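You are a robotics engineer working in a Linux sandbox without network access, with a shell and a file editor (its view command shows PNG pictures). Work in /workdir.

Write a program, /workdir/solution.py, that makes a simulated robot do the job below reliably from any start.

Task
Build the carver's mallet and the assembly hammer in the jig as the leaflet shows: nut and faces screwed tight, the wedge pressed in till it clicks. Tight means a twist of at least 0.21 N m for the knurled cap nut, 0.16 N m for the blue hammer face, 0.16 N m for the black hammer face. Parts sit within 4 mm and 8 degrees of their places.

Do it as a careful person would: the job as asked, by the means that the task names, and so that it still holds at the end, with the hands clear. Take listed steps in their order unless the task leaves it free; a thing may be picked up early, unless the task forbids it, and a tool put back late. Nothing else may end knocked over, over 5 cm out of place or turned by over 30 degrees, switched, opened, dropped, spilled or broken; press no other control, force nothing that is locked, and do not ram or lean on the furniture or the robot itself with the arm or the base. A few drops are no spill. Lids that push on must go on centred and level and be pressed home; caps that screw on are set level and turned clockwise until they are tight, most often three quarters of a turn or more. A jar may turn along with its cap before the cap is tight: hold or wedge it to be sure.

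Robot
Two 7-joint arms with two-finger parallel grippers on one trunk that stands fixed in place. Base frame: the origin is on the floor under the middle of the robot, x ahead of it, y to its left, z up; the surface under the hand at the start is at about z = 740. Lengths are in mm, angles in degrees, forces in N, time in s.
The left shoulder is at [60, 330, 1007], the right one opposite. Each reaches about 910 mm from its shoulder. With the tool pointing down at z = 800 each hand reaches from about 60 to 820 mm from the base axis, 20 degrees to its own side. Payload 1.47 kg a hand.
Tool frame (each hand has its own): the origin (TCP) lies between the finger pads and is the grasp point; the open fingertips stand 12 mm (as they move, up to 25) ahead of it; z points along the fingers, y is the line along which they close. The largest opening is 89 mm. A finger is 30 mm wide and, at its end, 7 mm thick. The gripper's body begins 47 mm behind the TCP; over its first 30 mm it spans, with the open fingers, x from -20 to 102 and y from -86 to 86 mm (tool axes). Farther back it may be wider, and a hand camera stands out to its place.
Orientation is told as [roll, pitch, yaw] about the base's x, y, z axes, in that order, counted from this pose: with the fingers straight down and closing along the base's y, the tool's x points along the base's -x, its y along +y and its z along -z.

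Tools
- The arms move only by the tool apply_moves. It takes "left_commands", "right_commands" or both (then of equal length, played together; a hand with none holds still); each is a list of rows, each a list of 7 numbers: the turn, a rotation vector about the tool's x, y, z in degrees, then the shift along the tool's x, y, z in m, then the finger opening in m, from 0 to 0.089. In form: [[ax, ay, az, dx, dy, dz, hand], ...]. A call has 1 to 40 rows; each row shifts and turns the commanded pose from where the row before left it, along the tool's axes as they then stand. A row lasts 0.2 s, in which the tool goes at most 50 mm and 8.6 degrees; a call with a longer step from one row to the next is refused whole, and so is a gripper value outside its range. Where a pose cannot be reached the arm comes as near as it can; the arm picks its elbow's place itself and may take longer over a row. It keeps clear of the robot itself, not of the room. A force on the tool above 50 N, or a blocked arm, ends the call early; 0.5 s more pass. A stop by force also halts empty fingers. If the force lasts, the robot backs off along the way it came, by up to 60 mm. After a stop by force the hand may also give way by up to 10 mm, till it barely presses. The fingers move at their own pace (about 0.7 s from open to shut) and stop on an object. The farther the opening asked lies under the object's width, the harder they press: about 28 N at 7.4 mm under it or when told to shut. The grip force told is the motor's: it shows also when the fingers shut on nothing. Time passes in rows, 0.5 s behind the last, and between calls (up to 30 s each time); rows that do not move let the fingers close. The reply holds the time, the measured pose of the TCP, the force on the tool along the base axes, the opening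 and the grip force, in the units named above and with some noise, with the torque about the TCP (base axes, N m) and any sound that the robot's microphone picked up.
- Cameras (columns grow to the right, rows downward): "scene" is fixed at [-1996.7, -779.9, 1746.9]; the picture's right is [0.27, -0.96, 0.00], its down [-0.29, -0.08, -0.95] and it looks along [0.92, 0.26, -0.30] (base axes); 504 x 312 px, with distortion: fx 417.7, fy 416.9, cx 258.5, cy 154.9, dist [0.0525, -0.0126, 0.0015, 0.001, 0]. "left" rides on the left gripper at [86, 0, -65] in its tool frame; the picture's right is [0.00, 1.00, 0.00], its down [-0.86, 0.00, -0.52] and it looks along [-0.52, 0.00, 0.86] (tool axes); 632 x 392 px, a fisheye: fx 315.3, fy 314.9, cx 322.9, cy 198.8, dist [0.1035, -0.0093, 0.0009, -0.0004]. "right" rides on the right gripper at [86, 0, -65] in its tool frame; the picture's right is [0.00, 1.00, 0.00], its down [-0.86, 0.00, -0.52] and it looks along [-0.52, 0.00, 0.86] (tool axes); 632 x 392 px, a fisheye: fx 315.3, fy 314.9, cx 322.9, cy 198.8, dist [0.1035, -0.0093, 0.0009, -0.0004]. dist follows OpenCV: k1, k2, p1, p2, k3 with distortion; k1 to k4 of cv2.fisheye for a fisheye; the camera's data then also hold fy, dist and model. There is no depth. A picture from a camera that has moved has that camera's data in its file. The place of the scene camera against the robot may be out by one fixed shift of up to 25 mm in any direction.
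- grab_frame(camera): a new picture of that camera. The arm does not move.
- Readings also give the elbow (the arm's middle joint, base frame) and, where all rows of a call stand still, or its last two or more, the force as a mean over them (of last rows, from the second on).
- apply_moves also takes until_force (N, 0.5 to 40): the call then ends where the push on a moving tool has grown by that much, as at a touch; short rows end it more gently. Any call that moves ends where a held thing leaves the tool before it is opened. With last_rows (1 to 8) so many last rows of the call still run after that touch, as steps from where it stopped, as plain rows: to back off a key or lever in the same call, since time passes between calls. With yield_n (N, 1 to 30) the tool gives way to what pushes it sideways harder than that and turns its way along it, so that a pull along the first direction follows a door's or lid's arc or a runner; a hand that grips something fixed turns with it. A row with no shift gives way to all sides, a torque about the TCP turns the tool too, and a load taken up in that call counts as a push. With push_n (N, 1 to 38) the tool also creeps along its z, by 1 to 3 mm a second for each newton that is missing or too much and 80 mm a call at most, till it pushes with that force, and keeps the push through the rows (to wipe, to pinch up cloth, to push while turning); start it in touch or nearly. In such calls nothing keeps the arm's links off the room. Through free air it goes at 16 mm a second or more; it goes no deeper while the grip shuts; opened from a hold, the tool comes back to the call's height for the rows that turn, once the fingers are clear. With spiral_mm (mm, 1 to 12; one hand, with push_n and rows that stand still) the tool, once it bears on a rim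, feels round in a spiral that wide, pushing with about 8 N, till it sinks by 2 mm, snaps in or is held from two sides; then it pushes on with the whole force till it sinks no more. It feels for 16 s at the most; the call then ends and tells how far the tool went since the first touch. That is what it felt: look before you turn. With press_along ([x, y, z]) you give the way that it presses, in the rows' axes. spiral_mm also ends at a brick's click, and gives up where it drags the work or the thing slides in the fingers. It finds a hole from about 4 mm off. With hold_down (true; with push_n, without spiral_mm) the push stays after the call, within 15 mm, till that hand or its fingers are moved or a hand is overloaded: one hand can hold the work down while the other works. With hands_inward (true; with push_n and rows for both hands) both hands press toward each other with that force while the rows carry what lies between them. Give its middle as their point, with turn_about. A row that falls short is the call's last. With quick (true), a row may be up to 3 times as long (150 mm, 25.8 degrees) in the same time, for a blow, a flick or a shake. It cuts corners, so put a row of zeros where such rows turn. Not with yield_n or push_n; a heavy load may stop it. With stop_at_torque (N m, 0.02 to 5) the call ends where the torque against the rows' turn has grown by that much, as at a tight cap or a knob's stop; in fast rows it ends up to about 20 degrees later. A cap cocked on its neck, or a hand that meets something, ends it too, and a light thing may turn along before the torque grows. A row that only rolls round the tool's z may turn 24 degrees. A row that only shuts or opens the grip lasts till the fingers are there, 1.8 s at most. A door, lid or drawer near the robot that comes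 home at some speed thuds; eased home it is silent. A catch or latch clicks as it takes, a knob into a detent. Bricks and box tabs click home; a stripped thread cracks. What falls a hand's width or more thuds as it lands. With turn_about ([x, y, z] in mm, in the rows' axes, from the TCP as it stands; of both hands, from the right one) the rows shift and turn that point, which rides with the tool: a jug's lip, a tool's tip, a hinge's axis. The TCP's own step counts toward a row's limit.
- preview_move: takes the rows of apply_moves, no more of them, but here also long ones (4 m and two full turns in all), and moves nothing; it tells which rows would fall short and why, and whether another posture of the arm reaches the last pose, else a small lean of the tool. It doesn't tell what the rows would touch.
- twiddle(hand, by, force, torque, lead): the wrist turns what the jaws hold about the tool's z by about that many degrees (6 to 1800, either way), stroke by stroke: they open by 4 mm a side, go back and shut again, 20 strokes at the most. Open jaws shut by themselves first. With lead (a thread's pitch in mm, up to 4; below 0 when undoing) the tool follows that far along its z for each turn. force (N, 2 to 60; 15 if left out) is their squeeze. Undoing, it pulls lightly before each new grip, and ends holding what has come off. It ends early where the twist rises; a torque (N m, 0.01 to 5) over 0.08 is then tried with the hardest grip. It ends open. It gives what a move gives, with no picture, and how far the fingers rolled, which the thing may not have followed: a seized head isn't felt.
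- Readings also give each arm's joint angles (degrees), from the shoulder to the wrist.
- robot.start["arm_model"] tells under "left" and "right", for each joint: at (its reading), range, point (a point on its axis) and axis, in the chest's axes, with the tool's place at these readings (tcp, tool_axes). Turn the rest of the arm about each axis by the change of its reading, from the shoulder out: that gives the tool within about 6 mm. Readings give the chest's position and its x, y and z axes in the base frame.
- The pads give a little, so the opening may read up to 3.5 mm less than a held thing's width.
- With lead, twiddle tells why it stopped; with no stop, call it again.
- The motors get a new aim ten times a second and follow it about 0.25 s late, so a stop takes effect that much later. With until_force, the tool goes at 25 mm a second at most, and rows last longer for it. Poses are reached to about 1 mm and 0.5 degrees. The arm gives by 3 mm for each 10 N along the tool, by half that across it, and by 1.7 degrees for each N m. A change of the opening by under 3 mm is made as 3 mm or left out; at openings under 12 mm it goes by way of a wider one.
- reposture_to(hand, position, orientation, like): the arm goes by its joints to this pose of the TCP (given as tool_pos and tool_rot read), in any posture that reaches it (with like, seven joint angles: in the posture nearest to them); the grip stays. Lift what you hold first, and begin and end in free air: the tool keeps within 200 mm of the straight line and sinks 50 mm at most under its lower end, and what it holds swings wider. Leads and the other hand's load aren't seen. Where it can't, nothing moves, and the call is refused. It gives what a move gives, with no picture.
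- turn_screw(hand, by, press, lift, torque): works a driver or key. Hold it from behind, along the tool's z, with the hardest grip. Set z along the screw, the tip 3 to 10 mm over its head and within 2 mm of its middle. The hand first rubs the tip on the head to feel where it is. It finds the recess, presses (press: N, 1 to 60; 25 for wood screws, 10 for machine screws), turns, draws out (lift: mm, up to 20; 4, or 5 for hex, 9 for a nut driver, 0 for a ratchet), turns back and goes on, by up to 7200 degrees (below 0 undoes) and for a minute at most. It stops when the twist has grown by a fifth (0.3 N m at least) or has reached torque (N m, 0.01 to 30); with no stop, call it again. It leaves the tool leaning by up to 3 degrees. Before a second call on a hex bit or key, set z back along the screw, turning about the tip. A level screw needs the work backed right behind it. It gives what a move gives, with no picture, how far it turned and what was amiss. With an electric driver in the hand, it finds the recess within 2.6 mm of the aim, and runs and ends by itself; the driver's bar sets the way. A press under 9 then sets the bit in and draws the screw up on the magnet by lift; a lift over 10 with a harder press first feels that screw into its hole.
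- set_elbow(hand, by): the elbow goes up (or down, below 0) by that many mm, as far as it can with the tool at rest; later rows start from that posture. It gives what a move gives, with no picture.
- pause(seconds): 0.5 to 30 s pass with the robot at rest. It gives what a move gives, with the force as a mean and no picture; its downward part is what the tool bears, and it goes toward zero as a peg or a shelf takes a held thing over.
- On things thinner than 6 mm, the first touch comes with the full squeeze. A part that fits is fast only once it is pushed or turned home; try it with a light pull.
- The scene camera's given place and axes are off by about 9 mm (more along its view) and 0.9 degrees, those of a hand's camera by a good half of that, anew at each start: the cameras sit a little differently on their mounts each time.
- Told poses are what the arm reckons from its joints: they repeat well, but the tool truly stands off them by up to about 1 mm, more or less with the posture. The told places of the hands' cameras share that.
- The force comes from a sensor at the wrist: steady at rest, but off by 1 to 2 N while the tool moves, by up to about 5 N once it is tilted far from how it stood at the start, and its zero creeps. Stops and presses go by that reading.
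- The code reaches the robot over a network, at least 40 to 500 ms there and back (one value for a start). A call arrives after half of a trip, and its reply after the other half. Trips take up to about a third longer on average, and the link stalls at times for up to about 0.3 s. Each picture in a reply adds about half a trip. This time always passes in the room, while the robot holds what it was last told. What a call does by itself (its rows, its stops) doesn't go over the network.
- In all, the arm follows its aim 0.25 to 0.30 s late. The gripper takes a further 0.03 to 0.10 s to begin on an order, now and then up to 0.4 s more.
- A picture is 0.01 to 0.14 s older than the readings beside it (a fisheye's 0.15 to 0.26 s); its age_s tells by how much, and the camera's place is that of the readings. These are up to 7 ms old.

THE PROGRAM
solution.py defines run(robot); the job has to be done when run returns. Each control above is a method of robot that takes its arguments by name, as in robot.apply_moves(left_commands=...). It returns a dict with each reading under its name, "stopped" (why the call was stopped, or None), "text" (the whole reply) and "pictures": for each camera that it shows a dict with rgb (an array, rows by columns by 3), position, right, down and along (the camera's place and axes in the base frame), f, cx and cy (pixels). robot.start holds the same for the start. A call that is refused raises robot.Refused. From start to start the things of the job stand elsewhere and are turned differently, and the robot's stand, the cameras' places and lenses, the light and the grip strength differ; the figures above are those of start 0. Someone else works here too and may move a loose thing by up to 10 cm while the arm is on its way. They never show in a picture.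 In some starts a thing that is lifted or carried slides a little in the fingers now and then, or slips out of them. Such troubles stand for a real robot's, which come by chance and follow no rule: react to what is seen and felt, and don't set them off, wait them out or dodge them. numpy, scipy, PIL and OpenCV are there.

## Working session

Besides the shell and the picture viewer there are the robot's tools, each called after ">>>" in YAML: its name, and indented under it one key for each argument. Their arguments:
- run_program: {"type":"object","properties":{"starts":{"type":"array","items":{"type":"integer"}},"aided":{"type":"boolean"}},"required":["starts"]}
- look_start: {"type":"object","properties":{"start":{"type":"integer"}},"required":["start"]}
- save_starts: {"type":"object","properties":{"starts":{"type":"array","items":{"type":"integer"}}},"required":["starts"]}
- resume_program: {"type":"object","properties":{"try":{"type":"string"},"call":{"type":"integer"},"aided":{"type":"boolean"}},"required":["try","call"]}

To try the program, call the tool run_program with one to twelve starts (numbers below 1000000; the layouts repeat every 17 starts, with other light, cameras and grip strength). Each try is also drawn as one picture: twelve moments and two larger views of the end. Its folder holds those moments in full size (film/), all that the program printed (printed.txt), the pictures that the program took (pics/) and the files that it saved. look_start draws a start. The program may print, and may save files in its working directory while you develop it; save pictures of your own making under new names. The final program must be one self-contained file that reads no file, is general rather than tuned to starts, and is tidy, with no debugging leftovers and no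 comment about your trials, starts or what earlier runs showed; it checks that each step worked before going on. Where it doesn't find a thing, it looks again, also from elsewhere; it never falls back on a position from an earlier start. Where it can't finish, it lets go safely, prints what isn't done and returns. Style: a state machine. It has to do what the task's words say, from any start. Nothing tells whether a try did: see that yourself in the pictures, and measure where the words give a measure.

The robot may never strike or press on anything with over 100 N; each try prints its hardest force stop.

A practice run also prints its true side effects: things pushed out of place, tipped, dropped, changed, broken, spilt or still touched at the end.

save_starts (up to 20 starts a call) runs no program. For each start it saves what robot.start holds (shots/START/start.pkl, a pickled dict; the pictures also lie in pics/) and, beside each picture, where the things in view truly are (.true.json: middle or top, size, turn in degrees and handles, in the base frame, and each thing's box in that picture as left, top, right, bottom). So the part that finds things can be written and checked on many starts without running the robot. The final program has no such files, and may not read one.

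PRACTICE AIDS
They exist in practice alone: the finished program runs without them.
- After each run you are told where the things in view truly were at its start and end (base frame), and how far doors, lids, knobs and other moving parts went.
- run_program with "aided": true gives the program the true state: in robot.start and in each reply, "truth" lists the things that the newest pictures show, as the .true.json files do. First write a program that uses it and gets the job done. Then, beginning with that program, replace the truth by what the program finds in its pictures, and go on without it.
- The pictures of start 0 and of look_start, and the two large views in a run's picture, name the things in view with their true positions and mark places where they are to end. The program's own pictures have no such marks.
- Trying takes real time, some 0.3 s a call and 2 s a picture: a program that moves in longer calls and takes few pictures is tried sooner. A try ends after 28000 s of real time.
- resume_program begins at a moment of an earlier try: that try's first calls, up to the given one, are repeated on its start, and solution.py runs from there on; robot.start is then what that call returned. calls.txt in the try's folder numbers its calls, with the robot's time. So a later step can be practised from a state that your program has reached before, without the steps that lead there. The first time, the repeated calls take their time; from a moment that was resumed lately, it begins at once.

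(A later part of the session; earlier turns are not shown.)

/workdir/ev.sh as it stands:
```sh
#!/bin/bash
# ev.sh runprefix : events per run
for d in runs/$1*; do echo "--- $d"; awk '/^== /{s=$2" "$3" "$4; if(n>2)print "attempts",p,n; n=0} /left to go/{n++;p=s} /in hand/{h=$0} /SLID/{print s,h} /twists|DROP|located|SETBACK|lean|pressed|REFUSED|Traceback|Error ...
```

>>> run_program:
  starts: [60,62,64,67,68,69,71,72,73,74,75,76]
  aided: true

```text
start 60: the program ran to its end; ended at 2195 s after 1064 calls; force stops 0; side effects: none; picture: runs/026_start60/film.png
truly, at the start (base frame, mm): round mallet handle middle [473.0, 140.0, 770.0], turned -87.0 degrees; brass cone middle [346.0, 17.0, 747.0], turned -146.0 degrees; brown head ring middle [320.0, 266.0, 746.0], turned -117.0 degrees; cream head ring middle [643.0, 172.0, 749.0], turned 128.0 degrees; red head ring middle [468.0, 374.0, 745.0], turned -149.0 degrees; yellow head ring middle [555.0, 216.0, 749.0], turned -90.0 degrees; black head ring middle [569.0, 301.0, 745.0], turned -32.0 degrees; orange head ring middle [453.0, 233.0, 748.0], turned 34.0 degrees; brass disc middle [311.0, 118.0, 744.0], turned -172.0 degrees; oval hammer handle middle [431.0, -225.0, 767.0], turned -80.0 degrees; oval steel collar middle [669.0, -132.0, 746.0], turned -102.0 degrees; banded hammer head middle [458.0, -370.0, 762.0], turned 23.0 degrees; knurled cap nut middle [348.0, -85.0, 750.0], turned 108.0 degrees; red wedge middle [472.0, -489.0, 747.0], turned -134.0 degrees; blue hammer face middle [721.0, -373.0, 752.0], turned -153.0 degrees; black hammer face middle [664.0, -269.0, 752.0], turned -93.0 degrees
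truly, at the end (base frame, mm): round mallet handle middle [570.0, 21.0, 869.0], turned 133.0 degrees; brass cone middle [570.0, 20.0, 877.0], turned -170.0 degrees; brown head ring middle [570.0, 20.0, 890.0], turned -99.0 degrees; cream head ring middle [570.0, 20.0, 905.0], turned 165.0 degrees; red head ring middle [570.0, 20.0, 919.0], turned 113.0 degrees; yellow head ring middle [570.0, 20.0, 933.0], turned -68.0 degrees; black head ring middle [570.0, 21.0, 947.0], turned -41.0 degrees; orange head ring middle [570.0, 21.0, 960.0], turned 56.0 degrees; brass disc middle [570.0, 20.0, 972.0], turned 119.0 degrees; oval hammer handle middle [475.0, -120.0, 870.0], turned 92.0 degrees; banded hammer head middle [474.0, -121.0, 966.0], turned -2.0 degrees; knurled cap nut middle [570.0, 21.0, 986.0], turned -162.0 degrees; red wedge middle [475.0, -120.0, 986.0], turned 91.0 degrees; blue hammer face middle [474.0, -177.0, 966.0], turned 180.0 degrees; black hammer face middle [474.0, -64.0, 966.0], turned 180.0 degrees; slotted block middle [370.0, -350.0, 752.0], turned -90.0 degrees
Setback: the brown ring is not in the fingers.
Setback: the collar is not in the fingers.
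Setback: the hammer head is not in the fingers.
Setback: the wedge is not in the fingers.
Setback: the thread of the blue face has not caught.
Both tools are built.

start 62: the program ran to its end; ended at 2568 s after 1228 calls; force stops 0; side effects: none; picture: runs/026_start62/film.png
truly, at the start (base frame, mm): round mallet handle middle [472.0, 130.0, 770.0], turned -91.0 degrees; brass cone middle [346.0, 224.0, 747.0], turned -162.0 degrees; brown head ring middle [456.0, 398.0, 746.0], turned 113.0 degrees; cream head ring middle [713.0, -55.0, 749.0], turned 11.0 degrees; red head ring middle [305.0, 148.0, 745.0], turned 87.0 degrees; yellow head ring middle [357.0, 25.0, 749.0], turned -144.0 degrees; black head ring middle [659.0, 169.0, 745.0], turned -90.0 degrees; orange head ring middle [552.0, 247.0, 748.0], turned 121.0 degrees; brass disc middle [301.0, -69.0, 744.0], turned -84.0 degrees; oval hammer handle middle [472.0, -234.0, 767.0], turned -110.0 degrees; oval steel collar middle [390.0, -74.0, 746.0], turned 161.0 degrees; banded hammer head middle [492.0, -397.0, 762.0], turned 9.0 degrees; knurled cap nut middle [299.0, -149.0, 750.0], turned 103.0 degrees; red wedge middle [301.0, -384.0, 747.0], turned 42.0 degrees; blue hammer face middle [716.0, -425.0, 752.0], turned 2.0 degrees; black hammer face middle [643.0, -258.0, 752.0], turned -130.0 degrees
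truly, at the end (base frame, mm): round mallet handle middle [570.0, 21.0, 869.0], turned 134.0 degrees; brass cone middle [570.0, 21.0, 877.0], turned 175.0 degrees; brown head ring middle [570.0, 20.0, 890.0], turned 45.0 degrees; cream head ring middle [570.0, 21.0, 905.0], turned 122.0 degrees; red head ring middle [570.0, 20.0, 919.0], turned -65.0 degrees; yellow head ring middle [570.0, 21.0, 933.0], turned 1.0 degrees; black head ring middle [570.0, 21.0, 947.0], turned -113.0 degrees; orange head ring middle [570.0, 21.0, 960.0], turned 129.0 degrees; brass disc middle [569.0, 21.0, 972.0], turned -106.0 degrees; oval hammer handle middle [475.0, -120.0, 870.0], turned 89.0 degrees; banded hammer head middle [475.0, -120.0, 966.0], turned 8.0 degrees; knurled cap nut middle [570.0, 21.0, 986.0], turned -170.0 degrees; red wedge middle [475.0, -120.0, 986.0], turned 87.0 degrees; blue hammer face middle [475.0, -177.0, 966.0], turned 0.0 degrees; black hammer face middle [475.0, -64.0, 966.0], turned -180.0 degrees; slotted block middle [370.0, -350.0, 752.0], turned -90.0 degrees
Setback: the red ring is not where it was.
Setback: the yellow ring is not in the fingers.
Setback: the collar is not in the fingers.
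Setback: the collar is not in the fingers.
Setback: the black face is not in the fingers.
Setback: the blue face is not in the fingers.
Setback: the thread of the blue face has not caught.
Setback: the blue face is not where it was.
Both tools are built.

start 64: the program ran to its end; ended at 2729 s after 1451 calls; force stops 0; side effects: hammer blue on the floor; picture: runs/026_start64/film.png
truly, at the start (base frame, mm): round mallet handle middle [522.0, 230.0, 770.0], turned -91.0 degrees; brass cone middle [391.0, 81.0, 747.0], turned 104.0 degrees; brown head ring middle [708.0, 319.0, 746.0], turned -107.0 degrees; cream head ring middle [761.0, -43.0, 749.0], turned -152.0 degrees; red head ring middle [598.0, 325.0, 745.0], turned 176.0 degrees; yellow head ring middle [465.0, 453.0, 749.0], turned -63.0 degrees; black head ring middle [618.0, 446.0, 745.0], turned -83.0 degrees; orange head ring middle [371.0, 538.0, 748.0], turned -169.0 degrees; brass disc middle [456.0, 314.0, 744.0], turned 37.0 degrees; oval hammer handle middle [499.0, -131.0, 767.0], turned -96.0 degrees; oval steel collar middle [393.0, 156.0, 746.0], turned -44.0 degrees; banded hammer head middle [511.0, -258.0, 762.0], turned 13.0 degrees; knurled cap nut middle [402.0, -30.0, 750.0], turned 127.0 degrees; red wedge middle [589.0, -232.0, 747.0], turned -3.0 degrees; blue hammer face middle [586.0, -323.0, 752.0], turned -6.0 degrees; black hammer face middle [726.0, -198.0, 752.0], turned -75.0 degrees
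truly, at the end (base frame, mm): round mallet handle middle [620.0, 121.0, 869.0], turned 153.0 degrees; brass cone middle [620.0, 120.0, 877.0], turned 85.0 degrees; brown head ring middle [620.0, 120.0, 890.0], turned 159.0 degrees; cream head ring middle [620.0, 121.0, 905.0], turned -156.0 degrees; red head ring middle [620.0, 121.0, 919.0], turned 172.0 degrees; yellow head ring middle [620.0, 121.0, 933.0], turned -142.0 degrees; black head ring middle [620.0, 121.0, 947.0], turned -117.0 degrees; orange head ring middle [620.0, 121.0, 960.0], turned 98.0 degrees; brass disc middle [619.0, 121.0, 972.0], turned 42.0 degrees; oval hammer handle middle [525.0, -20.0, 870.0], turned -90.0 degrees; oval steel collar middle [525.0, -20.0, 938.0], turned 89.0 degrees; banded hammer head middle [525.0, -20.0, 966.0], turned -120.0 degrees; knurled cap nut middle [620.0, 121.0, 986.0], turned -106.0 degrees; red wedge middle [525.0, -20.0, 986.0], turned 91.0 degrees; black hammer face middle [525.0, 36.0, 966.0], turned -180.0 degrees; slotted block middle [420.0, -250.0, 752.0], turned -90.0 degrees
Setback: the cream ring is not where it was.
Setback: the orange ring is not in the fingers.
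Setback: the brass disc is not in the fingers.
Setback: the cap nut is not in the fingers.
Setback: the cap nut is not where it was.
Setback: the right arm was stopped on its way: stopped in row 8 (right hand): the held thing left the tool; the commanded pose is now the measured one.
Setback: the blue face is not in the fingers.
Setback: the blue face is not in sight.
Setback: the blue face is not in sight.
Setback: the blue face is not in sight.
Setback: the blue face is not in sight.
Setback: the blue face is not in sight.
Setback: the blue face is not in sight.
Setback: the blue face is not in sight.
Setback: the blue face is not in sight.
Setback: the blue face is not in sight.
Setback: the blue face is not in sight.
Setback: the blue face is not in sight.
Not done: the blue face is not in its place.

start 67: the program ran to its end; ended at 1852 s after 877 calls; force stops 0; side effects: none; picture: runs/026_start67/film.png
truly, at the start (base frame, mm): round mallet handle middle [444.0, 178.0, 770.0], turned -80.0 degrees; brass cone middle [528.0, 346.0, 747.0], turned 35.0 degrees; brown head ring middle [502.0, 448.0, 746.0], turned -46.0 degrees; cream head ring middle [595.0, 261.0, 749.0], turned -96.0 degrees; red head ring middle [386.0, 372.0, 745.0], turned 11.0 degrees; yellow head ring middle [308.0, 387.0, 749.0], turned 93.0 degrees; black head ring middle [358.0, 478.0, 745.0], turned 152.0 degrees; orange head ring middle [378.0, 265.0, 748.0], turned -97.0 degrees; brass disc middle [335.0, 3.0, 744.0], turned -98.0 degrees; oval hammer handle middle [455.0, -194.0, 767.0], turned -88.0 degrees; oval steel collar middle [362.0, -83.0, 746.0], turned -38.0 degrees; banded hammer head middle [484.0, -307.0, 762.0], turned 31.0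 degrees; knurled cap nut middle [640.0, 184.0, 750.0], turned -178.0 degrees; red wedge middle [651.0, -400.0, 747.0], turned 121.0 degrees; blue hammer face middle [485.0, -426.0, 752.0], turned 89.0 degrees; black hammer face middle [583.0, -317.0, 752.0], turned -115.0 degrees
truly, at the end (base frame, mm): round mallet handle middle [570.0, 70.0, 869.0], turned 127.0 degrees; brass cone middle [569.0, 70.0, 877.0], turned -8.0 degrees; brown head ring middle [569.0, 70.0, 890.0], turned 136.0 degrees; cream head ring middle [569.0, 71.0, 905.0], turned -109.0 degrees; red head ring middle [570.0, 71.0, 919.0], turned -167.0 degrees; yellow head ring middle [570.0, 71.0, 933.0], turned 125.0 degrees; black head ring middle [569.0, 70.0, 947.0], turned 153.0 degrees; orange head ring middle [570.0, 71.0, 960.0], turned -66.0 degrees; brass disc middle [570.0, 71.0, 972.0], turned -36.0 degrees; oval hammer handle middle [475.0, -70.0, 870.0], turned -89.0 degrees; banded hammer head middle [475.0, -71.0, 966.0], turned 180.0 degrees; red wedge middle [475.0, -70.0, 986.0], turned 91.0 degrees; blue hammer face middle [475.0, -127.0, 966.0], turned -180.0 degrees; black hammer face middle [475.0, -14.0, 966.0], turned -180.0 degrees; slotted block middle [370.0, -300.0, 752.0], turned -90.0 degrees
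Setback: the brass cone is not in the fingers.
Setback: the left arm was stopped on its way: wrong posture.
Setback: the brass disc is not in the fingers.
Setback: the cap nut is not in the fingers.
Setback: the wedge is not in the fingers.
Both tools are built.

start 68: the program ran to its end; ended at 1888 s after 863 calls; force stops 0; side effects: none; picture: runs/026_start68/film.png
truly, at the start (base frame, mm): round mallet handle middle [575.0, 132.0, 770.0], turned -84.0 degrees; brass cone middle [655.0, 282.0, 747.0], turned -17.0 degrees; brown head ring middle [472.0, 303.0, 746.0], turned 63.0 degrees; cream head ring middle [747.0, 55.0, 749.0], turned -97.0 degrees; red head ring middle [555.0, 351.0, 745.0], turned -122.0 degrees; yellow head ring middle [818.0, -15.0, 749.0], turned -93.0 degrees; black head ring middle [560.0, 265.0, 745.0], turned -100.0 degrees; orange head ring middle [455.0, -34.0, 748.0], turned -78.0 degrees; brass disc middle [422.0, 165.0, 744.0], turned -103.0 degrees; oval hammer handle middle [607.0, -241.0, 767.0], turned -93.0 degrees; oval steel collar middle [459.0, -139.0, 746.0], turned -64.0 degrees; banded hammer head middle [590.0, -366.0, 762.0], turned 3.0 degrees; knurled cap nut middle [439.0, -232.0, 750.0], turned -155.0 degrees; red wedge middle [679.0, -449.0, 747.0], turned -144.0 degrees; blue hammer face middle [805.0, -273.0, 752.0], turned -109.0 degrees; black hammer face middle [673.0, -357.0, 752.0], turned -87.0 degrees
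truly, at the end (base frame, mm): round mallet handle middle [670.0, 21.0, 869.0], turned 154.0 degrees; orange head ring middle [670.0, 21.0, 960.0], turned -50.0 degrees; oval hammer handle middle [575.0, -119.0, 870.0], turned -88.0 degrees; oval steel collar middle [575.0, -119.0, 938.0], turned 90.0 degrees; banded hammer head middle [575.0, -119.0, 966.0], turned -176.0 degrees; red wedge middle [575.0, -119.0, 986.0], turned 92.0 degrees; blue hammer face middle [576.0, -175.0, 966.0], turned -180.0 degrees; black hammer face middle [575.0, -62.0, 966.0], turned -180.0 degrees; slotted block middle [470.0, -350.0, 752.0], turned -90.0 degrees
Setback: the mallet handle is not in the fingers.
Setback: the left arm was stopped on its way: wrong posture.
Setback: the cap nut is not in the fingers.
Setback: the collar is not in the fingers.
Setback: the blue face is not in the fingers.
Both tools are built.

start 69: the program ran to its end; ended at 4159 s after 1661 calls; force stops 0; side effects: hammer wedge on the floor; picture: runs/026_start69/film.png
truly, at the start (base frame, mm): round mallet handle middle [488.0, 25.0, 770.0], turned -94.0 degrees; brass cone middle [356.0, 304.0, 747.0], turned -122.0 degrees; brown head ring middle [353.0, 229.0, 746.0], turned 8.0 degrees; cream head ring middle [671.0, 96.0, 749.0], turned 150.0 degrees; red head ring middle [317.0, -2.0, 745.0], turned -108.0 degrees; yellow head ring middle [715.0, -85.0, 749.0], turned -133.0 degrees; black head ring middle [475.0, 227.0, 745.0], turned -149.0 degrees; orange head ring middle [423.0, 124.0, 748.0], turned -62.0 degrees; brass disc middle [533.0, 105.0, 744.0], turned -72.0 degrees; oval hammer handle middle [526.0, -362.0, 767.0], turned -90.0 degrees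; oval steel collar middle [354.0, -302.0, 746.0], turned 69.0 degrees; banded hammer head middle [466.0, -465.0, 762.0], turned 26.0 degrees; knurled cap nut middle [345.0, 149.0, 750.0], turned 120.0 degrees; red wedge middle [373.0, -129.0, 747.0], turned -11.0 degrees; blue hammer face middle [557.0, -598.0, 752.0], turned -174.0 degrees; black hammer face middle [623.0, -443.0, 752.0], turned -62.0 degrees
truly, at the end (base frame, mm): round mallet handle middle [570.0, -80.0, 869.0], turned 138.0 degrees; brass cone middle [570.0, -80.0, 877.0], turned 114.0 degrees; brown head ring middle [570.0, -79.0, 890.0], turned 49.0 degrees; cream head ring middle [570.0, -80.0, 905.0], turned 132.0 degrees; red head ring middle [570.0, -79.0, 919.0], turned -156.0 degrees; yellow head ring middle [570.0, -79.0, 933.0], turned -137.0 degrees; black head ring middle [570.0, -79.0, 947.0], turned -138.0 degrees; orange head ring middle [570.0, -80.0, 960.0], turned -35.0 degrees; brass disc middle [570.0, -79.0, 972.0], turned 160.0 degrees; oval hammer handle middle [475.0, -220.0, 870.0], turned -92.0 degrees; banded hammer head middle [475.0, -220.0, 966.0], turned 167.0 degrees; knurled cap nut middle [570.0, -80.0, 986.0], turned 137.0 degrees; blue hammer face middle [557.0, -598.0, 752.0], turned -174.0 degrees; black hammer face middle [623.0, -443.0, 752.0], turned -62.0 degrees; slotted block middle [370.0, -450.0, 752.0], turned -90.0 degrees; hammer rest middle [518.0, -362.0, 753.0], turned -90.0 degrees
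Setback: the hammer handle is not in the fingers.
Setback: the left arm was stopped on its way: stopped (left hand): the held thing left the tool; the commanded pose is now the measured one.
Setback: the brass cone is not in the fingers.
Setback: the cream ring is not in the fingers.
Setback: the brass disc is not in the fingers.
Setback: the wedge is not in the fingers.
Setback: the right arm was stopped on its way: wrong posture.
Setback: the wedge is not in sight.
Setback: the wedge is not in sight.
Setback: the wedge is not in sight.
Setback: the wedge is not in the fingers.
Setback: the left arm finds no clear way.
Setback: the wedge is not where it was.
Setback: the right arm finds no clear way.
Setback: the wedge is not where it was.
Setback: the wedge is not in the fingers.
Setback: the wedge is not in the fingers.
Not done: the wedge is not in its place; the black face is not in its place; the blue face is not in its place.

start 71: the program ran to its end; ended at 2239 s after 1085 calls; force stops 0; side effects: none; picture: runs/026_start71/film.png
truly, at the start (base frame, mm): round mallet handle middle [528.0, 186.0, 770.0], turned -85.0 degrees; brass cone middle [463.0, 471.0, 747.0], turned -102.0 degrees; brown head ring middle [636.0, 318.0, 746.0], turned -3.0 degrees; cream head ring middle [740.0, 354.0, 749.0], turned 68.0 degrees; red head ring middle [686.0, 490.0, 745.0], turned -147.0 degrees; yellow head ring middle [551.0, 376.0, 749.0], turned -16.0 degrees; black head ring middle [711.0, 186.0, 745.0], turned -80.0 degrees; orange head ring middle [477.0, 289.0, 748.0], turned -73.0 degrees; brass disc middle [402.0, 86.0, 744.0], turned -17.0 degrees; oval hammer handle middle [625.0, -182.0, 767.0], turned -103.0 degrees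; oval steel collar middle [471.0, 72.0, 746.0], turned -121.0 degrees; banded hammer head middle [565.0, -338.0, 762.0], turned 21.0 degrees; knurled cap nut middle [438.0, -72.0, 750.0], turned -59.0 degrees; red wedge middle [462.0, -206.0, 747.0], turned -14.0 degrees; blue hammer face middle [815.0, -129.0, 752.0], turned 21.0 degrees; black hammer face middle [793.0, -212.0, 752.0], turned -121.0 degrees
truly, at the end (base frame, mm): round mallet handle middle [670.0, 70.0, 869.0], turned 145.0 degrees; brass cone middle [670.0, 70.0, 877.0], turned -98.0 degrees; brown head ring middle [670.0, 71.0, 890.0], turned -44.0 degrees; cream head ring middle [670.0, 70.0, 905.0], turned 27.0 degrees; red head ring middle [670.0, 70.0, 919.0], turned -19.0 degrees; yellow head ring middle [670.0, 70.0, 933.0], turned -27.0 degrees; black head ring middle [670.0, 70.0, 947.0], turned -106.0 degrees; orange head ring middle [670.0, 70.0, 960.0], turned -54.0 degrees; brass disc middle [670.0, 70.0, 972.0], turned -73.0 degrees; oval hammer handle middle [575.0, -70.0, 870.0], turned -88.0 degrees; oval steel collar middle [575.0, -70.0, 938.0], turned -90.0 degrees; banded hammer head middle [575.0, -70.0, 966.0], turned 100.0 degrees; knurled cap nut middle [670.0, 70.0, 986.0], turned 176.0 degrees; red wedge middle [575.0, -70.0, 986.0], turned -84.0 degrees; blue hammer face middle [575.0, -127.0, 966.0], turned 180.0 degrees; black hammer face middle [575.0, -14.0, 966.0], turned 0.0 degrees
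Setback: the red ring is not in the fingers.
Setback: the cap nut is not in the fingers.
Setback: the hammer head is not in the fingers.
Setback: the wedge is not in the fingers.
Setback: the thread of the black face has not caught.
Both tools are built.

start 72: the program ran to its end; ended at 1793 s after 811 calls; force stops 0; side effects: none; picture: runs/026_start72/film.png
truly, at the start (base frame, mm): round mallet handle middle [522.0, 180.0, 770.0], turned -91.0 degrees; brass cone middle [463.0, 363.0, 747.0], turned -113.0 degrees; brown head ring middle [362.0, 159.0, 746.0], turned 15.0 degrees; cream head ring middle [559.0, 506.0, 749.0], turned -112.0 degrees; red head ring middle [688.0, 197.0, 745.0], turned 68.0 degrees; yellow head ring middle [574.0, 289.0, 749.0], turned 59.0 degrees; black head ring middle [736.0, -8.0, 745.0], turned -11.0 degrees; orange head ring middle [347.0, 281.0, 748.0], turned -4.0 degrees; brass disc middle [372.0, 11.0, 744.0], turned -16.0 degrees; oval hammer handle middle [552.0, -185.0, 767.0], turned -81.0 degrees; oval steel collar middle [388.0, -87.0, 746.0], turned -135.0 degrees; banded hammer head middle [521.0, -367.0, 762.0], turned 12.0 degrees; knurled cap nut middle [421.0, 75.0, 750.0], turned 94.0 degrees; red wedge middle [717.0, -116.0, 747.0], turned 115.0 degrees; blue hammer face middle [425.0, -398.0, 752.0], turned -132.0 degrees; black hammer face middle [743.0, -281.0, 752.0], turned -128.0 degrees
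truly, at the end (base frame, mm): round mallet handle middle [620.0, 70.0, 869.0], turned 168.0 degrees; brass cone middle [620.0, 70.0, 877.0], turned -158.0 degrees; brown head ring middle [620.0, 70.0, 890.0], turned -47.0 degrees; cream head ring middle [620.0, 70.0, 905.0], turned -144.0 degrees; red head ring middle [620.0, 70.0, 919.0], turned 51.0 degrees; yellow head ring middle [620.0, 70.0, 933.0], turned 57.0 degrees; black head ring middle [621.0, 70.0, 947.0], turned 47.0 degrees; orange head ring middle [620.0, 70.0, 960.0], turned 53.0 degrees; brass disc middle [621.0, 70.0, 972.0], turned -48.0 degrees; oval hammer handle middle [525.0, -70.0, 870.0], turned -89.0 degrees; banded hammer head middle [525.0, -70.0, 966.0], turned -104.0 degrees; knurled cap nut middle [620.0, 70.0, 986.0], turned 172.0 degrees; red wedge middle [525.0, -70.0, 986.0], turned 95.0 degrees; blue hammer face middle [525.0, -126.0, 966.0], turned 0.0 degrees; black hammer face middle [525.0, -13.0, 966.0], turned -180.0 degrees; slotted block middle [420.0, -300.0, 752.0], turned -90.0 degrees
Setback: the mallet handle is not in the fingers.
Setback: the brass cone is not in the fingers.
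Setback: the collar is not in the fingers.
Setback: the hammer head is not in the fingers.
Both tools are built.

start 73: the program ran to its end; ended at 1847 s after 921 calls; force stops 0; side effects: none; picture: runs/026_start73/film.png
truly, at the start (base frame, mm): round mallet handle middle [481.0, 111.0, 770.0], turned -80.0 degrees; brass cone middle [396.0, 439.0, 747.0], turned 175.0 degrees; brown head ring middle [578.0, 393.0, 746.0], turned -138.0 degrees; cream head ring middle [680.0, 359.0, 749.0], turned -54.0 degrees; red head ring middle [353.0, 305.0, 745.0], turned -33.0 degrees; yellow head ring middle [505.0, 216.0, 749.0], turned -103.0 degrees; black head ring middle [526.0, 312.0, 745.0], turned -3.0 degrees; orange head ring middle [443.0, 350.0, 748.0], turned 8.0 degrees; brass disc middle [658.0, 125.0, 744.0], turned 78.0 degrees; oval hammer handle middle [648.0, -236.0, 767.0], turned -91.0 degrees; oval steel collar middle [793.0, -58.0, 746.0], turned -50.0 degrees; banded hammer head middle [504.0, -374.0, 762.0], turned 42.0 degrees; knurled cap nut middle [368.0, 227.0, 750.0], turned -74.0 degrees; red wedge middle [619.0, -403.0, 747.0], turned 145.0 degrees; blue hammer face middle [697.0, -411.0, 752.0], turned 127.0 degrees; black hammer face middle [585.0, -322.0, 752.0], turned -91.0 degrees
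truly, at the end (base frame, mm): round mallet handle middle [620.0, 21.0, 869.0], turned 153.0 degrees; brass cone middle [620.0, 21.0, 877.0], turned -174.0 degrees; brown head ring middle [620.0, 21.0, 890.0], turned 160.0 degrees; cream head ring middle [620.0, 20.0, 905.0], turned -86.0 degrees; red head ring middle [620.0, 21.0, 919.0], turned -107.0 degrees; yellow head ring middle [620.0, 21.0, 933.0], turned -166.0 degrees; black head ring middle [620.0, 21.0, 947.0], turned 8.0 degrees; orange head ring middle [620.0, 21.0, 960.0], turned -26.0 degrees; brass disc middle [620.0, 21.0, 972.0], turned 75.0 degrees; oval hammer handle middle [525.0, -119.0, 870.0], turned -90.0 degrees; banded hammer head middle [525.0, -120.0, 966.0], turned 52.0 degrees; red wedge middle [525.0, -120.0, 986.0], turned 98.0 degrees; blue hammer face middle [525.0, -176.0, 966.0], turned 180.0 degrees; black hammer face middle [525.0, -63.0, 966.0], turned 180.0 degrees; slotted block middle [420.0, -350.0, 752.0], turned -90.0 degrees
Setback: the red ring is not in the fingers.
Setback: the orange ring is not in the fingers.
Setback: the fingers met something on the way to the orange ring.
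Setback: the brass disc is not in the fingers.
Setback: the hammer head is not in the fingers.
Setback: the black face is not in the fingers.
Both tools are built.

start 74: the program ran to its end; ended at 1598 s after 696 calls; force stops 0; side effects: none; picture: runs/026_start74/film.png
truly, at the start (base frame, mm): round mallet handle middle [527.0, 228.0, 770.0], turned -88.0 degrees; brass cone middle [546.0, 299.0, 747.0], turned -17.0 degrees; brown head ring middle [582.0, 419.0, 746.0], turned 160.0 degrees; cream head ring middle [428.0, 408.0, 749.0], turned 2.0 degrees; red head ring middle [427.0, 320.0, 745.0], turned 176.0 degrees; yellow head ring middle [711.0, 87.0, 749.0], turned -3.0 degrees; black head ring middle [741.0, 185.0, 745.0], turned -27.0 degrees; orange head ring middle [672.0, 440.0, 748.0], turned -168.0 degrees; brass disc middle [365.0, 128.0, 744.0], turned -8.0 degrees; oval hammer handle middle [586.0, -147.0, 767.0], turned -93.0 degrees; oval steel collar middle [406.0, -82.0, 746.0], turned 33.0 degrees; banded hammer head middle [531.0, -279.0, 762.0], turned 43.0 degrees; knurled cap nut middle [417.0, 50.0, 750.0], turned -44.0 degrees; red wedge middle [430.0, -151.0, 747.0], turned -97.0 degrees; blue hammer face middle [604.0, -412.0, 752.0], turned 86.0 degrees; black hammer face middle [650.0, -267.0, 752.0], turned -114.0 degrees
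truly, at the end (base frame, mm): round mallet handle middle [620.0, 121.0, 869.0], turned 161.0 degrees; brass cone middle [546.0, 299.0, 747.0], turned -17.0 degrees; brown head ring middle [582.0, 419.0, 746.0], turned 160.0 degrees; cream head ring middle [428.0, 408.0, 749.0], turned 2.0 degrees; red head ring middle [427.0, 320.0, 745.0], turned 176.0 degrees; yellow head ring middle [711.0, 87.0, 749.0], turned -3.0 degrees; black head ring middle [741.0, 185.0, 745.0], turned -27.0 degrees; orange head ring middle [672.0, 440.0, 748.0], turned -168.0 degrees; brass disc middle [365.0, 128.0, 744.0], turned -8.0 degrees; oval hammer handle middle [465.0, -361.0, 756.0], turned 90.0 degrees; oval steel collar middle [406.0, -82.0, 746.0], turned 33.0 degrees; banded hammer head middle [531.0, -279.0, 762.0], turned 103.0 degrees; knurled cap nut middle [417.0, 50.0, 750.0], turned -44.0 degrees; red wedge middle [430.0, -151.0, 747.0], turned -97.0 degrees; blue hammer face middle [604.0, -412.0, 752.0], turned 86.0 degrees; black hammer face middle [650.0, -267.0, 752.0], turned -114.0 degrees
Setback: the mallet handle is not in the fingers.
Setback: the hammer handle is not in the fingers.
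Not done: the hammer handle is not in its place; the brass cone is not in its place; the brown ring is not in its place; the cream ring is not in its place; the red ring is not in its place; the yellow ring is not in its place; the black ring is not in its place; the orange ring is not in its place; the brass disc is not in its place; the cap nut is not in its place; the collar is not in its place; the hammer head is not in its place; the wedge is not in its place; the black face is not in its place; the blue face is not in its place.

start 75: the program ran to its end; ended at 2097 s after 1032 calls; force stops 1, the hardest at 64 N; side effects: none; picture: runs/026_start75/film.png
truly, at the start (base frame, mm): round mallet handle middle [384.0, 129.0, 770.0], turned -87.0 degrees; brass cone middle [332.0, 268.0, 747.0], turned 164.0 degrees; brown head ring middle [365.0, 453.0, 746.0], turned 4.0 degrees; cream head ring middle [672.0, 32.0, 749.0], turned -109.0 degrees; red head ring middle [256.0, 263.0, 745.0], turned -110.0 degrees; yellow head ring middle [620.0, 118.0, 749.0], turned 158.0 degrees; black head ring middle [457.0, 239.0, 745.0], turned -74.0 degrees; orange head ring middle [535.0, 356.0, 748.0], turned -15.0 degrees; brass disc middle [321.0, 46.0, 744.0], turned 77.0 degrees; oval hammer handle middle [433.0, -214.0, 767.0], turned -92.0 degrees; oval steel collar middle [277.0, -276.0, 746.0], turned 22.0 degrees; banded hammer head middle [437.0, -359.0, 762.0], turned 30.0 degrees; knurled cap nut middle [314.0, -40.0, 750.0], turned -115.0 degrees; red wedge middle [358.0, -290.0, 747.0], turned 59.0 degrees; blue hammer face middle [532.0, -470.0, 752.0], turned 96.0 degrees; black hammer face middle [564.0, -280.0, 752.0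], turned -90.0 degrees
truly, at the end (base frame, mm): round mallet handle middle [520.0, 20.0, 869.0], turned 118.0 degrees; brass cone middle [520.0, 20.0, 877.0], turned -24.0 degrees; brown head ring middle [520.0, 20.0, 890.0], turned -91.0 degrees; cream head ring middle [520.0, 20.0, 905.0], turned 152.0 degrees; red head ring middle [520.0, 20.0, 919.0], turned -39.0 degrees; yellow head ring middle [520.0, 20.0, 933.0], turned 151.0 degrees; black head ring middle [520.0, 20.0, 947.0], turned -102.0 degrees; orange head ring middle [520.0, 20.0, 960.0], turned -22.0 degrees; brass disc middle [520.0, 20.0, 972.0], turned 24.0 degrees; oval hammer handle middle [425.0, -119.0, 870.0], turned 91.0 degrees; banded hammer head middle [425.0, -119.0, 966.0], turned -172.0 degrees; knurled cap nut middle [520.0, 20.0, 986.0], turned -23.0 degrees; red wedge middle [425.0, -119.0, 986.0], turned 89.0 degrees; blue hammer face middle [425.0, -175.0, 966.0], turned -180.0 degrees; black hammer face middle [425.0, -63.0, 966.0], turned -180.0 degrees; slotted block middle [319.0, -350.0, 752.0], turned -89.0 degrees
Setback: the brown ring is not in the fingers.
Setback: the red ring is not in the fingers.
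Setback: the black ring is not where it was.
Setback: the collar is not in the fingers.
Setback: the wedge is not in the fingers.
Setback: the right arm was stopped on its way: stopped (right hand): the force on the tool passed its limit at 64 N (the readings are from after the stop); the commanded pose is now the measured one.
Setback: the black face is not where it was.
Both tools are built.

start 76: the program ran to its end; ended at 2687 s after 1134 calls; force stops 0; side effects: hammer collar on the floor; picture: runs/026_start76/film.png
truly, at the start (base frame, mm): round mallet handle middle [552.0, 78.0, 770.0], turned -97.0 degrees; brass cone middle [501.0, 421.0, 747.0], turned -69.0 degrees; brown head ring middle [751.0, 321.0, 746.0], turned 20.0 degrees; cream head ring middle [773.0, 1.0, 749.0], turned -85.0 degrees; red head ring middle [471.0, 193.0, 745.0], turned -109.0 degrees; yellow head ring middle [776.0, -142.0, 749.0], turned -66.0 degrees; black head ring middle [595.0, 239.0, 745.0], turned -131.0 degrees; orange head ring middle [747.0, 133.0, 748.0], turned -18.0 degrees; brass disc middle [463.0, -16.0, 744.0], turned -29.0 degrees; oval hammer handle middle [540.0, -274.0, 767.0], turned -102.0 degrees; oval steel collar middle [447.0, -186.0, 746.0], turned 148.0 degrees; banded hammer head middle [554.0, -402.0, 762.0], turned 24.0 degrees; knurled cap nut middle [468.0, -95.0, 750.0], turned 98.0 degrees; red wedge middle [653.0, -572.0, 747.0], turned 121.0 degrees; blue hammer face middle [686.0, -474.0, 752.0], turned 83.0 degrees; black hammer face middle [706.0, -391.0, 752.0], turned -102.0 degrees
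truly, at the end (base frame, mm): round mallet handle middle [670.0, -30.0, 869.0], turned -78.0 degrees; brass cone middle [669.0, -30.0, 877.0], turned -111.0 degrees; brown head ring middle [670.0, -30.0, 890.0], turned -19.0 degrees; cream head ring middle [670.0, -30.0, 905.0], turned 117.0 degrees; red head ring middle [670.0, -30.0, 919.0], turned -89.0 degrees; yellow head ring middle [670.0, -30.0, 933.0], turned -76.0 degrees; orange head ring middle [670.0, -30.0, 960.0], turned -43.0 degrees; brass disc middle [670.0, -30.0, 972.0], turned -8.0 degrees; oval hammer handle middle [575.0, -169.0, 870.0], turned -88.0 degrees; oval steel collar middle [421.0, -584.0, 6.0], turned -62.0 degrees; banded hammer head middle [554.0, -402.0, 762.0], turned 24.0 degrees; knurled cap nut middle [670.0, -30.0, 986.0], turned 112.0 degrees; red wedge middle [653.0, -572.0, 747.0], turned 121.0 degrees; blue hammer face middle [686.0, -474.0, 752.0], turned 83.0 degrees; black hammer face middle [706.0, -391.0, 752.0], turned -102.0 degrees; slotted block middle [470.0, -400.0, 752.0], turned -90.0 degrees
Setback: the left arm was stopped on its way: stopped in row 7 (left hand): the held thing left the tool; the commanded pose is now the measured one.
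Setback: the black ring is not in the fingers.
Setback: the cap nut is not in the fingers.
Setback: the collar is not in the fingers.
Setback: the collar is not where it was.
Setback: the collar is not where it was.
Setback: the collar is not where it was.
Setback: the fingers met something on the way to the collar.
Setback: the fingers met something on the way to the collar.
Setback: the collar is not where it was.
Setback: the collar is not where it was.
Setback: the fingers met something on the way to the collar.
Setback: the collar is not where it was.
Setback: the collar is not where it was.
Setback: the collar is not where it was.
Not done: the collar is not in its place; the hammer head is not in its place; the wedge is not in its place; the black face is not in its place; the blue face is not in its place.
```

```bash
cd /workdir; cat o2.txt | cut -c1-330; cat lg.sh; for s in 74 76; do ./ev.sh 026_start$s 60 | cut -c1-150; done
```

```text
0 141s search ok 15 [0.59 0.6 ] close ok 15 [0.75 0.78] 
1 127s search ok 10 [0.85 0.86] close ok 12 [0.67 0.75] [black ring search m0.28 d4 n2 e267] | [hammer head search m0.22 d1 n2 e214] | blue face OFF m0.32
2 74s search ok 8 [0.48 0.7 ] close ok 7 [0.69 0.73] blue face(t0 f0) m0.64 e3 a1
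3 138s search ok 15 [0.57 0.61] close ok 15 [0.66 0.7 ] [wedge search m0.35 d440 n2 e508]
4 130s search ok 10 [0.83 0.87] close ok 12 [0.75 0.8 ] [cap nut search m0.47 d208 n2 e100] | cap nut(t169 f-3) m1.06 e2 a180 | [collar search m0.69 d9 n2 e279] | [blue face search m0.06 d189 n2 e186]
#!/bin/bash
# lg.sh rundir from-regex [to-regex] [width]
sed -n "/$2/,/${3:-ZZZZ}/p" runs/$1/log.txt | sed -E "s/stops so far: [0-9]+, the hardest at [0-9]+ N//; s/\((left|right) hand\): the force on the tool changed by as much as was asked.*/FORCE/; s/; the commanded pose.*//; s/'//g; s/ +/ /g; s/until_force/uf/; s/stopped in row/STOP/" | cut -c1-${4:-170}
--- runs/026_start74
bring mallet handle DROP mallet handle lift [464.97 226.45 842.87]
bring mallet handle SETBACK the mallet handle is not in the fingers
search mallet handle located mallet handle 0.83 [522.36 228.08 770.15] tilt 90.243 2
search mallet handle located mallet handle 0.82 [522.13 227.93 770.37] tilt 90.101 3
bring hammer handle DROP hammer handle carry [ 539.23 -193.75 877.93]
bring hammer handle SETBACK the hammer handle is not in the fingers
search hammer handle located hammer handle 0.859 [ 562.69 -216.34 756.2 ] tilt 89.47 2
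search hammer handle located hammer handle 0.864 [ 562.56 -216.22 755.98] tilt 89.658 3
search hammer handle located hammer handle 1.033 [ 463.81 -364.39 756.06] tilt 90.377 2
search hammer handle located hammer handle 0.94 [ 463.9 -364.65 755.7 ] tilt 90.014 3
search hammer handle located hammer handle 1.023 [ 464.22 -350.83 755.63] tilt 90.045 2
search hammer handle located hammer handle 0.93 [ 464.11 -351.54 756.13] tilt 89.871 3
search hammer handle located hammer handle 1.043 [ 463.2 -352.78 757.3 ] tilt 90.0 2
search hammer handle located hammer handle 0.916 [ 463.24 -353.11 756.03] tilt 89.785 3
search hammer handle located hammer handle 0.915 [ 464.65 -353.01 755.63] tilt 89.644 2
search hammer handle located hammer handle 0.909 [ 464.53 -353.31 756.09] tilt 89.495 3
search hammer handle located hammer handle 0.981 [ 466.09 -361.55 755.62] tilt 90.099 2
search hammer handle located hammer handle 0.897 [ 465.81 -361.52 756.61] tilt 89.431 3
search hammer handle located hammer handle 1.001 [ 465.76 -360.75 755.86] tilt 90.086 2
search hammer handle located hammer handle 0.912 [ 465.56 -360.89 756.01] tilt 89.632 3
search hammer handle located hammer handle 1.034 [ 464.12 -355.18 755.42] tilt 90.17 2
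search hammer handle located hammer handle 0.898 [ 463.94 -355.79 756.09] tilt 89.775 3
search hammer handle located hammer handle 0.953 [ 464.52 -360.84 755.61] tilt 89.903 2
search hammer handle located hammer handle 0.898 [ 464.13 -360.93 756.41] tilt 89.428 3
search hammer handle located hammer handle 0.976 [ 466.22 -361.43 756.34] tilt 89.938 2
search hammer handle located hammer handle 0.911 [ 465.9 -361.29 755.93] tilt 89.559 3
search hammer handle located hammer handle 0.983 [ 466.27 -357.84 755.89] tilt 90.036 2
search hammer handle located hammer handle 0.95 [ 465.91 -358.3 756.28] tilt 89.703 3
--- runs/026_start76
attempts insert mallet handle 4
bring hammer handle in hand [2.66 0.09 4.5 ] [ 0.23 -2.02 -0.35] 0.923
bring brass cone SETBACK the left arm was stopped on its way: stopped in row 7 (left hand): the held thing left the tool; the commanded pose is now th
search brass cone located brass cone 0.817 [616.37 422.29 748.14] tilt 0.0 2
search brass cone located brass cone 0.827 [616.46 422.12 746.58] tilt 0.793 3
bring brown ring in hand [ 3.54 0.37 -3.25] [-0.12 -0.78 -0.11] 0.841
take black ring SETBACK the black ring is not in the fingers
search black ring located black ring 0.961 [586.69 178.68 746.14] tilt 0.0 2
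search black ring located black ring 0.875 [587.03 178.52 746.14] tilt 0.0 3
bring cap nut 402 heard: thud
bring cap nut DROP cap nut carry [484.87 -99.59 942.5 ]
bring cap nut SETBACK the cap nut is not in the fingers
search cap nut located cap nut 1.173 [462.06 -96.8 750.04] tilt 180.0 2
search cap nut located cap nut 0.958 [462.08 -97.02 750.04] tilt 180.0 3
search cap nut located cap nut 0.71 [ 458.88 -120.13 757.28] tilt 86.606 2
search cap nut located cap nut 0.615 [ 458.84 -119.52 756.74] tilt 90.0 3
bring cap nut in hand [-2.79 -0.06 3.04] [0.03 0.71 0.05] 0.873
screw cap nut twists [0.21 0.22 0.23 0.25 0.26 0.19 0.17 0.22 0.19 0.09 0.17] to go -80.983 [-0.01 -0.73 0.19]
bring collar right 625 heard: thud
bring collar right DROP collar carry [ 464.33 -144.51 890. ]
bring collar right 626 heard: thud, thud
bring collar right SETBACK the collar is not in the fingers
search collar right located collar 0.524 [371.4 -77.1 758.59] tilt 110.337 2
search collar right located collar 0.393 [363.01 -99.6 761.5 ] tilt 84.564 3
search collar right located collar 0.448 [ 445.89 -265.12 756.75] tilt 91.287 5
search collar right located collar 0.519 [ 443.45 -265.43 757.76] tilt 76.98 3
approach collar left SETBACK the collar is not where it was
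search collar left located collar 0.595 [ 450.06 -250.86 758.58] tilt 90.2 2
search collar left located collar 0.599 [ 445.11 -256.96 760.39] tilt 78.4 3
approach collar left SETBACK the collar is not where it was
search collar left located collar 0.621 [ 449.43 -253.4 759.62] tilt 95.411 2
search collar left located collar 0.553 [ 444.46 -258.69 758.56] tilt 102.131 3
approach collar right SETBACK the collar is not where it was
search collar right located collar 0.576 [ 370.03 -198.27 753.48] tilt 68.742 2
search collar right located collar 0.285 [ 376.3 -153.76 758.48] tilt 86.944 3
search collar right located collar 0.613 [ 450.08 -255.14 755.4 ] tilt 76.292 5
search collar right located collar 0.531 [ 445.63 -256.84 760.17] tilt 103.457 3
take collar right SETBACK the fingers met something on the way to the collar
search collar right located collar 0.66 [ 445.48 -254.17 754.66] tilt 73.992 2
search collar right located collar 0.534 [ 443.3 -263.81 758.02] tilt 103.699 3
take collar right SETBACK the fingers met something on the way to the collar
search collar right located collar 0.596 [ 370.7 -185.45 754.4 ] tilt 112.528 2
search collar right located collar 0.448 [ 443. -238.7 797.21] tilt 75.258 3
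approach collar right SETBACK the collar is not where it was
search collar right located collar 0.628 [ 445.35 -254.19 754.63] tilt 105.751 2
search collar right located collar 0.504 [ 445.07 -265.36 759.55] tilt 95.35 3
approach collar right SETBACK the collar is not where it was
search collar right located collar 0.603 [ 446.15 -253.46 760.46] tilt 77.208 2
search collar right located collar 0.531 [ 444.61 -257.99 758.94] tilt 102.209 3
take collar right SETBACK the fingers met something on the way to the collar
search collar right located collar 0.523 [ 369.72 -108.12 751.97] tilt 67.03 2
search collar right located collar 0.356 [374.07 -81.8 808.69] tilt 97.987 3
search collar right located collar 0.501 [ 587.1 -263.48 755.33] tilt 79.631 5
search collar right located collar 0.424 [ 625.45 -222.69 762.57] tilt 78.607 3
approach collar right SETBACK the collar is not where it was
search collar right located collar 0.36 [ 605.66 -274.3 812.12] tilt 97.216 2
search collar right located collar 0.526 [ 615.43 -290.84 760.04] tilt 90.0 3
approach collar right SETBACK the collar is not where it was
search collar right located collar 0.597 [ 585.19 -388.03 754.15] tilt 72.265 2
search collar right located collar 0.578 [ 521.92 -410.34 764.93] tilt 107.66 3
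```

```bash
cd /workdir && grep -n -B14 -A8 "passed its limit" runs/026_start75/log.txt | cut -c1-230 | head -40
```

```text
1065-   # DROP wedge lift [ 327.1  -271.17  823.15]
1066-732 1524.3 apply r 1  [327.1, -270.6, 823.0] F [0.4, 1.3, -1.1] M [-0.01, 0.17, 0.19] o 22.0 0.0 
1067-   # SETBACK the wedge is not in the fingers
1068-== recover wedge right tilt 35 after call 732 cpu 189
1069-== choose  after call 732 cpu 189
1070-== search wedge right tilt 35 after call 732 cpu 189
1071-733 1526.0 apply r 1  [327.1, -270.7, 823.0] F [0.3, 1.4, -0.9] M [-0.03, 0.14, 0.2] o 88.0 0.2 
1072-734 1527.8 apply r 4  [320.0, -305.8, 844.9] F [0.7, 0.7, -0.8] M [0.0, 0.15, 0.14] o 88.0 0.0 q [ -34   -1   20  143   24   74 -156]
1073-735 1529.1 repos r   [319.4, -311.6, 851.9] F [1.0, 1.0, -0.6] M [-0.05, 0.16, 0.16] o 88.0 0.0 q [ -21   -7    4  147   26   72 -155]
1074-736 1531.5 apply r 8  [488.1, -280.8, 911.1] F [0.7, -1.3, 0.0] M [0.11, 0.06, 0.13] o 88.0 0.0 q [ -14  -12    9  148   64   39 -138]
1075-737 1532.5 apply r 1  [501.8, -280.5, 921.6] F [0.8, -0.8, -0.2] M [0.09, 0.07, 0.13] o 88.0 0.0 
1076-738 1533.9 repos r   [515.4, -281.7, 930.5] F [0.5, -1.3, -0.1] M [0.13, 0.04, 0.14] o 88.0 0.0 q [   4  -13   -4  147   70   28 -131]
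1077-739 1536.3 apply r 7  [524.3, -297.5, 959.3] F [0.4, -1.4, 0.1] M [0.11, 0.07, 0.18] o 88.0 0.0 q [  10  -13    5  144  108   -3 -115]
1078-740 1539.2 apply r 10  [326.5, -268.7, 933.9] F [1.2, -1.5, 0.3] M [0.23, 0.2, 0.02] o 88.0 0.0 q [-28 -74  50 163  40  66  24]
1079:741 1542.6 repos r   [407.3, -222.6, 983.8] F [2.5, -3.2, -3.8] M [0.3, -0.04, 0.31] o 88.0 0.1 q [ 34 -30   3 150 135 -25 -96] stops so far: 1, the hardest at 64 N stopped (right hand): the force on the tool passed its limit
1080-   # travel 32 off [-14. -15.  14.   9. -16.  27.  -8.]
1081:   # SETBACK the right arm was stopped on its way: stopped (right hand): the force on the tool passed its limit at 64 N (the readings are from after the stop); the commanded pose is now the measured one
1082-== recover wedge right tilt 35 after call 741 cpu 189
1083-== choose  after call 741 cpu 189
1084-== search wedge right tilt 35 after call 741 cpu 189
1085-742 1543.9 apply r 2  [448.2, -212.3, 1030.3] F [0.6, -1.7, 0.2] M [0.12, 0.05, 0.24] o 88.0 0.0 stops so far: 1, the hardest at 64 N
1086-743 1545.3 repos r   [464.1, -207.5, 1044.2] F [0.6, -1.6, 0.3] M [0.08, 0.09, 0.22] o 88.0 0.0 q [ 31 -31   2 149 114 -13 -75] stops so far: 1, the hardest at 64 N
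1087-744 1546.3 apply r 1  [475.3, -199.1, 1061.3] F [0.3, -1.6, -0.2] M [0.09, 0.0, 0.23] o 88.0 0.1 stops so far: 1, the hardest at 64 N
1088-745 1547.7 repos r   [482.3, -188.7, 1076.2] F [0.0, -1.2, 0.1] M [0.05, 0.01, 0.15] o 88.0 0.1 q [ 28 -32   3 150  98  -4 -58] stops so far: 1, the hardest at 64 N
1089-746 1549.9 apply r 7  [463.4, -144.0, 1090.4] F [0.8, -0.9, -0.2] M [0.08, 0.04, 0.15] o 88.0 0.1 q [ 12 -36   8 148  52  28 -10] stops so far: 1, the hardest at 64 N
```

```bash
cd /workdir && pgrep -fa tfall2; ./ev.sh 026_start69 200 | grep wedge | cut -c1-130 | head -50; ./ev.sh 026_start64 200 | grep -E "face" | cut -c1-150 | head -16
```

```text
bring wedge right 753 heard: thud
bring wedge right DROP wedge carry [ 575.7 -332.55 1257.06]
bring wedge right 754 heard: thud, thud
bring wedge right SETBACK the wedge is not in the fingers
search wedge right SETBACK the right arm was stopped on its way: wrong posture
search wedge right located wedge 0.55 [ 484.39 -121.67 769.25] tilt 28.635 2
search wedge right located wedge 0.367 [ 481.84 -112.58 767.27] tilt 17.159 3
search wedge right located wedge 0.361 [ 481.6 -111.72 768.97] tilt 171.915 5
search wedge right located wedge 0.391 [ 456.44 -114.33 766.99] tilt 23.221 3
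search wedge right located wedge 0.437 [ 481.16 -108.37 768.03] tilt 114.416 8
search wedge right located wedge 0.383 [ 476.78 -117.76 765.62] tilt 79.33 3
search wedge right located wedge 0.569 [ 480.4 -118.44 766.96] tilt 93.21 8
search wedge right located wedge 0.361 [ 481.77 -112.54 768.13] tilt 18.002 3
search wedge right located wedge 0.305 [ 465.57 -113.83 765.57] tilt 64.005 11
search wedge right SETBACK the wedge is not in sight
search wedge right located wedge 0.413 [ 467.3 -114.11 766.67] tilt 19.665 2
search wedge right located wedge 0.395 [ 459.57 -106.87 765.38] tilt 44.506 3
search wedge right located wedge 0.344 [ 481.63 -110.99 813.63] tilt 92.492 5
search wedge right located wedge 0.378 [ 460.89 -110.63 757.8 ] tilt 174.312 3
search wedge right located wedge 0.345 [ 481.63 -111.01 813.74] tilt 92.484 8
search wedge right located wedge 0.373 [ 460.7 -110.84 757.71] tilt 172.532 3
search wedge right located wedge 0.407 [ 487.55 -109.99 769.83] tilt 9.424 8
search wedge right located wedge 0.331 [ 476.22 -111.99 771.82] tilt 173.076 3
search wedge right located wedge 0.323 [ 476.74 -112.11 770.19] tilt 171.549 11
search wedge right SETBACK the wedge is not in sight
search wedge right located wedge 0.382 [ 473.05 -110.48 768.64] tilt 13.837 2
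search wedge right located wedge 0.413 [ 459.81 -106.74 765.09] tilt 45.243 3
search wedge right located wedge 0.412 [ 459.81 -106.73 765.11] tilt 45.28 5
search wedge right located wedge 0.32 [ 481.82 -115.14 766.48] tilt 27.738 3
search wedge right located wedge 0.336 [ 483.58 -114.25 816.82] tilt 4.899 8
search wedge right located wedge 0.368 [ 460.84 -110.58 757.34] tilt 173.711 3
search wedge right located wedge 0.335 [ 479.48 -112.4 810.19] tilt 85.574 8
search wedge right located wedge 0.344 [ 460.79 -110.55 758.14] tilt 171.638 3
search wedge right located wedge 0.35 [ 460.8 -110.73 757.72] tilt 171.595 11
search wedge right located wedge 0.433 [ 477.15 -109.29 769.75] tilt 90.0 2
search wedge right located wedge 0.363 [ 498.3 -110.58 767.61] tilt 88.727 13
search wedge right located wedge 0.35 [ 477.51 -116.06 766.05] tilt 82.836 3
search wedge right SETBACK the wedge is not in sight
search wedge right located wedge 0.437 [ 479.75 -115.84 770.67] tilt 172.292 2
search wedge right located wedge 0.37 [ 482.52 -107.44 764.16] tilt 40.703 3
search wedge right located wedge 0.403 [ 467.37 -110.37 767.58] tilt 68.46 5
search wedge right located wedge 0.381 [ 466.68 -109.8 766.8 ] tilt 73.466 3
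search wedge right located wedge 0.378 [ 452.98 -109.52 720.34] tilt 19.824 8
search wedge right located wedge 0.302 [ 465.81 -109.59 762.4 ] tilt 58.439 3
search wedge right located wedge 0.452 [ 481.97 -116.67 770.37] tilt 99.093 8
search wedge right located wedge 0.355 [ 480.71 -112.52 769.85] tilt 11.877 3
search wedge right located wedge 0.399 [ 456.35 -114.74 766.75] tilt 24.509 11
search wedge right located wedge 0.471 [ 479.5 -111.35 770.35] tilt 180.0 2
take wedge left SETBACK the wedge is not in the fingers
search wedge left located wedge 0.458 [ 484.71 -110.25 770.35] tilt 180.0 2
steady black face lean [ 0. -0.32 0.5 ] [ 0.16 -0.09 0.03] 0.695
screw black face twists [0.27 0.39] to go 0.197 [-1.35 -0.72 0.39]
bring blue face DROP blue face carry [ 494.7 -154.56 889.21]
bring blue face 884 heard: thud, thud
bring blue face SETBACK the blue face is not in the fingers
search blue face located blue face 0.005 [519.21 -89.26 962.52] tilt 96.977 2
search blue face located blue face 0.029 [535.46 -57.53 971.68] tilt 96.386 8
search blue face SETBACK the blue face is not in sight
search blue face located blue face 0.089 [515.1 -69.29 963.99] tilt 102.567 2
search blue face located blue face 0.075 [527.56 -70.69 971.05] tilt 75.944 8
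search blue face SETBACK the blue face is not in sight
search blue face located blue face 0.031 [513.41 -74.64 971.07] tilt 96.843 2
search blue face located blue face 0.046 [531.04 -65.62 950.4 ] tilt 82.177 8
search blue face SETBACK the blue face is not in sight
search blue face located blue face 0.066 [523.63 -71.2 969.5 ] tilt 97.74 2
search blue face located blue face 0.044 [530.2 -77.6 967.62] tilt 82.561 8
```

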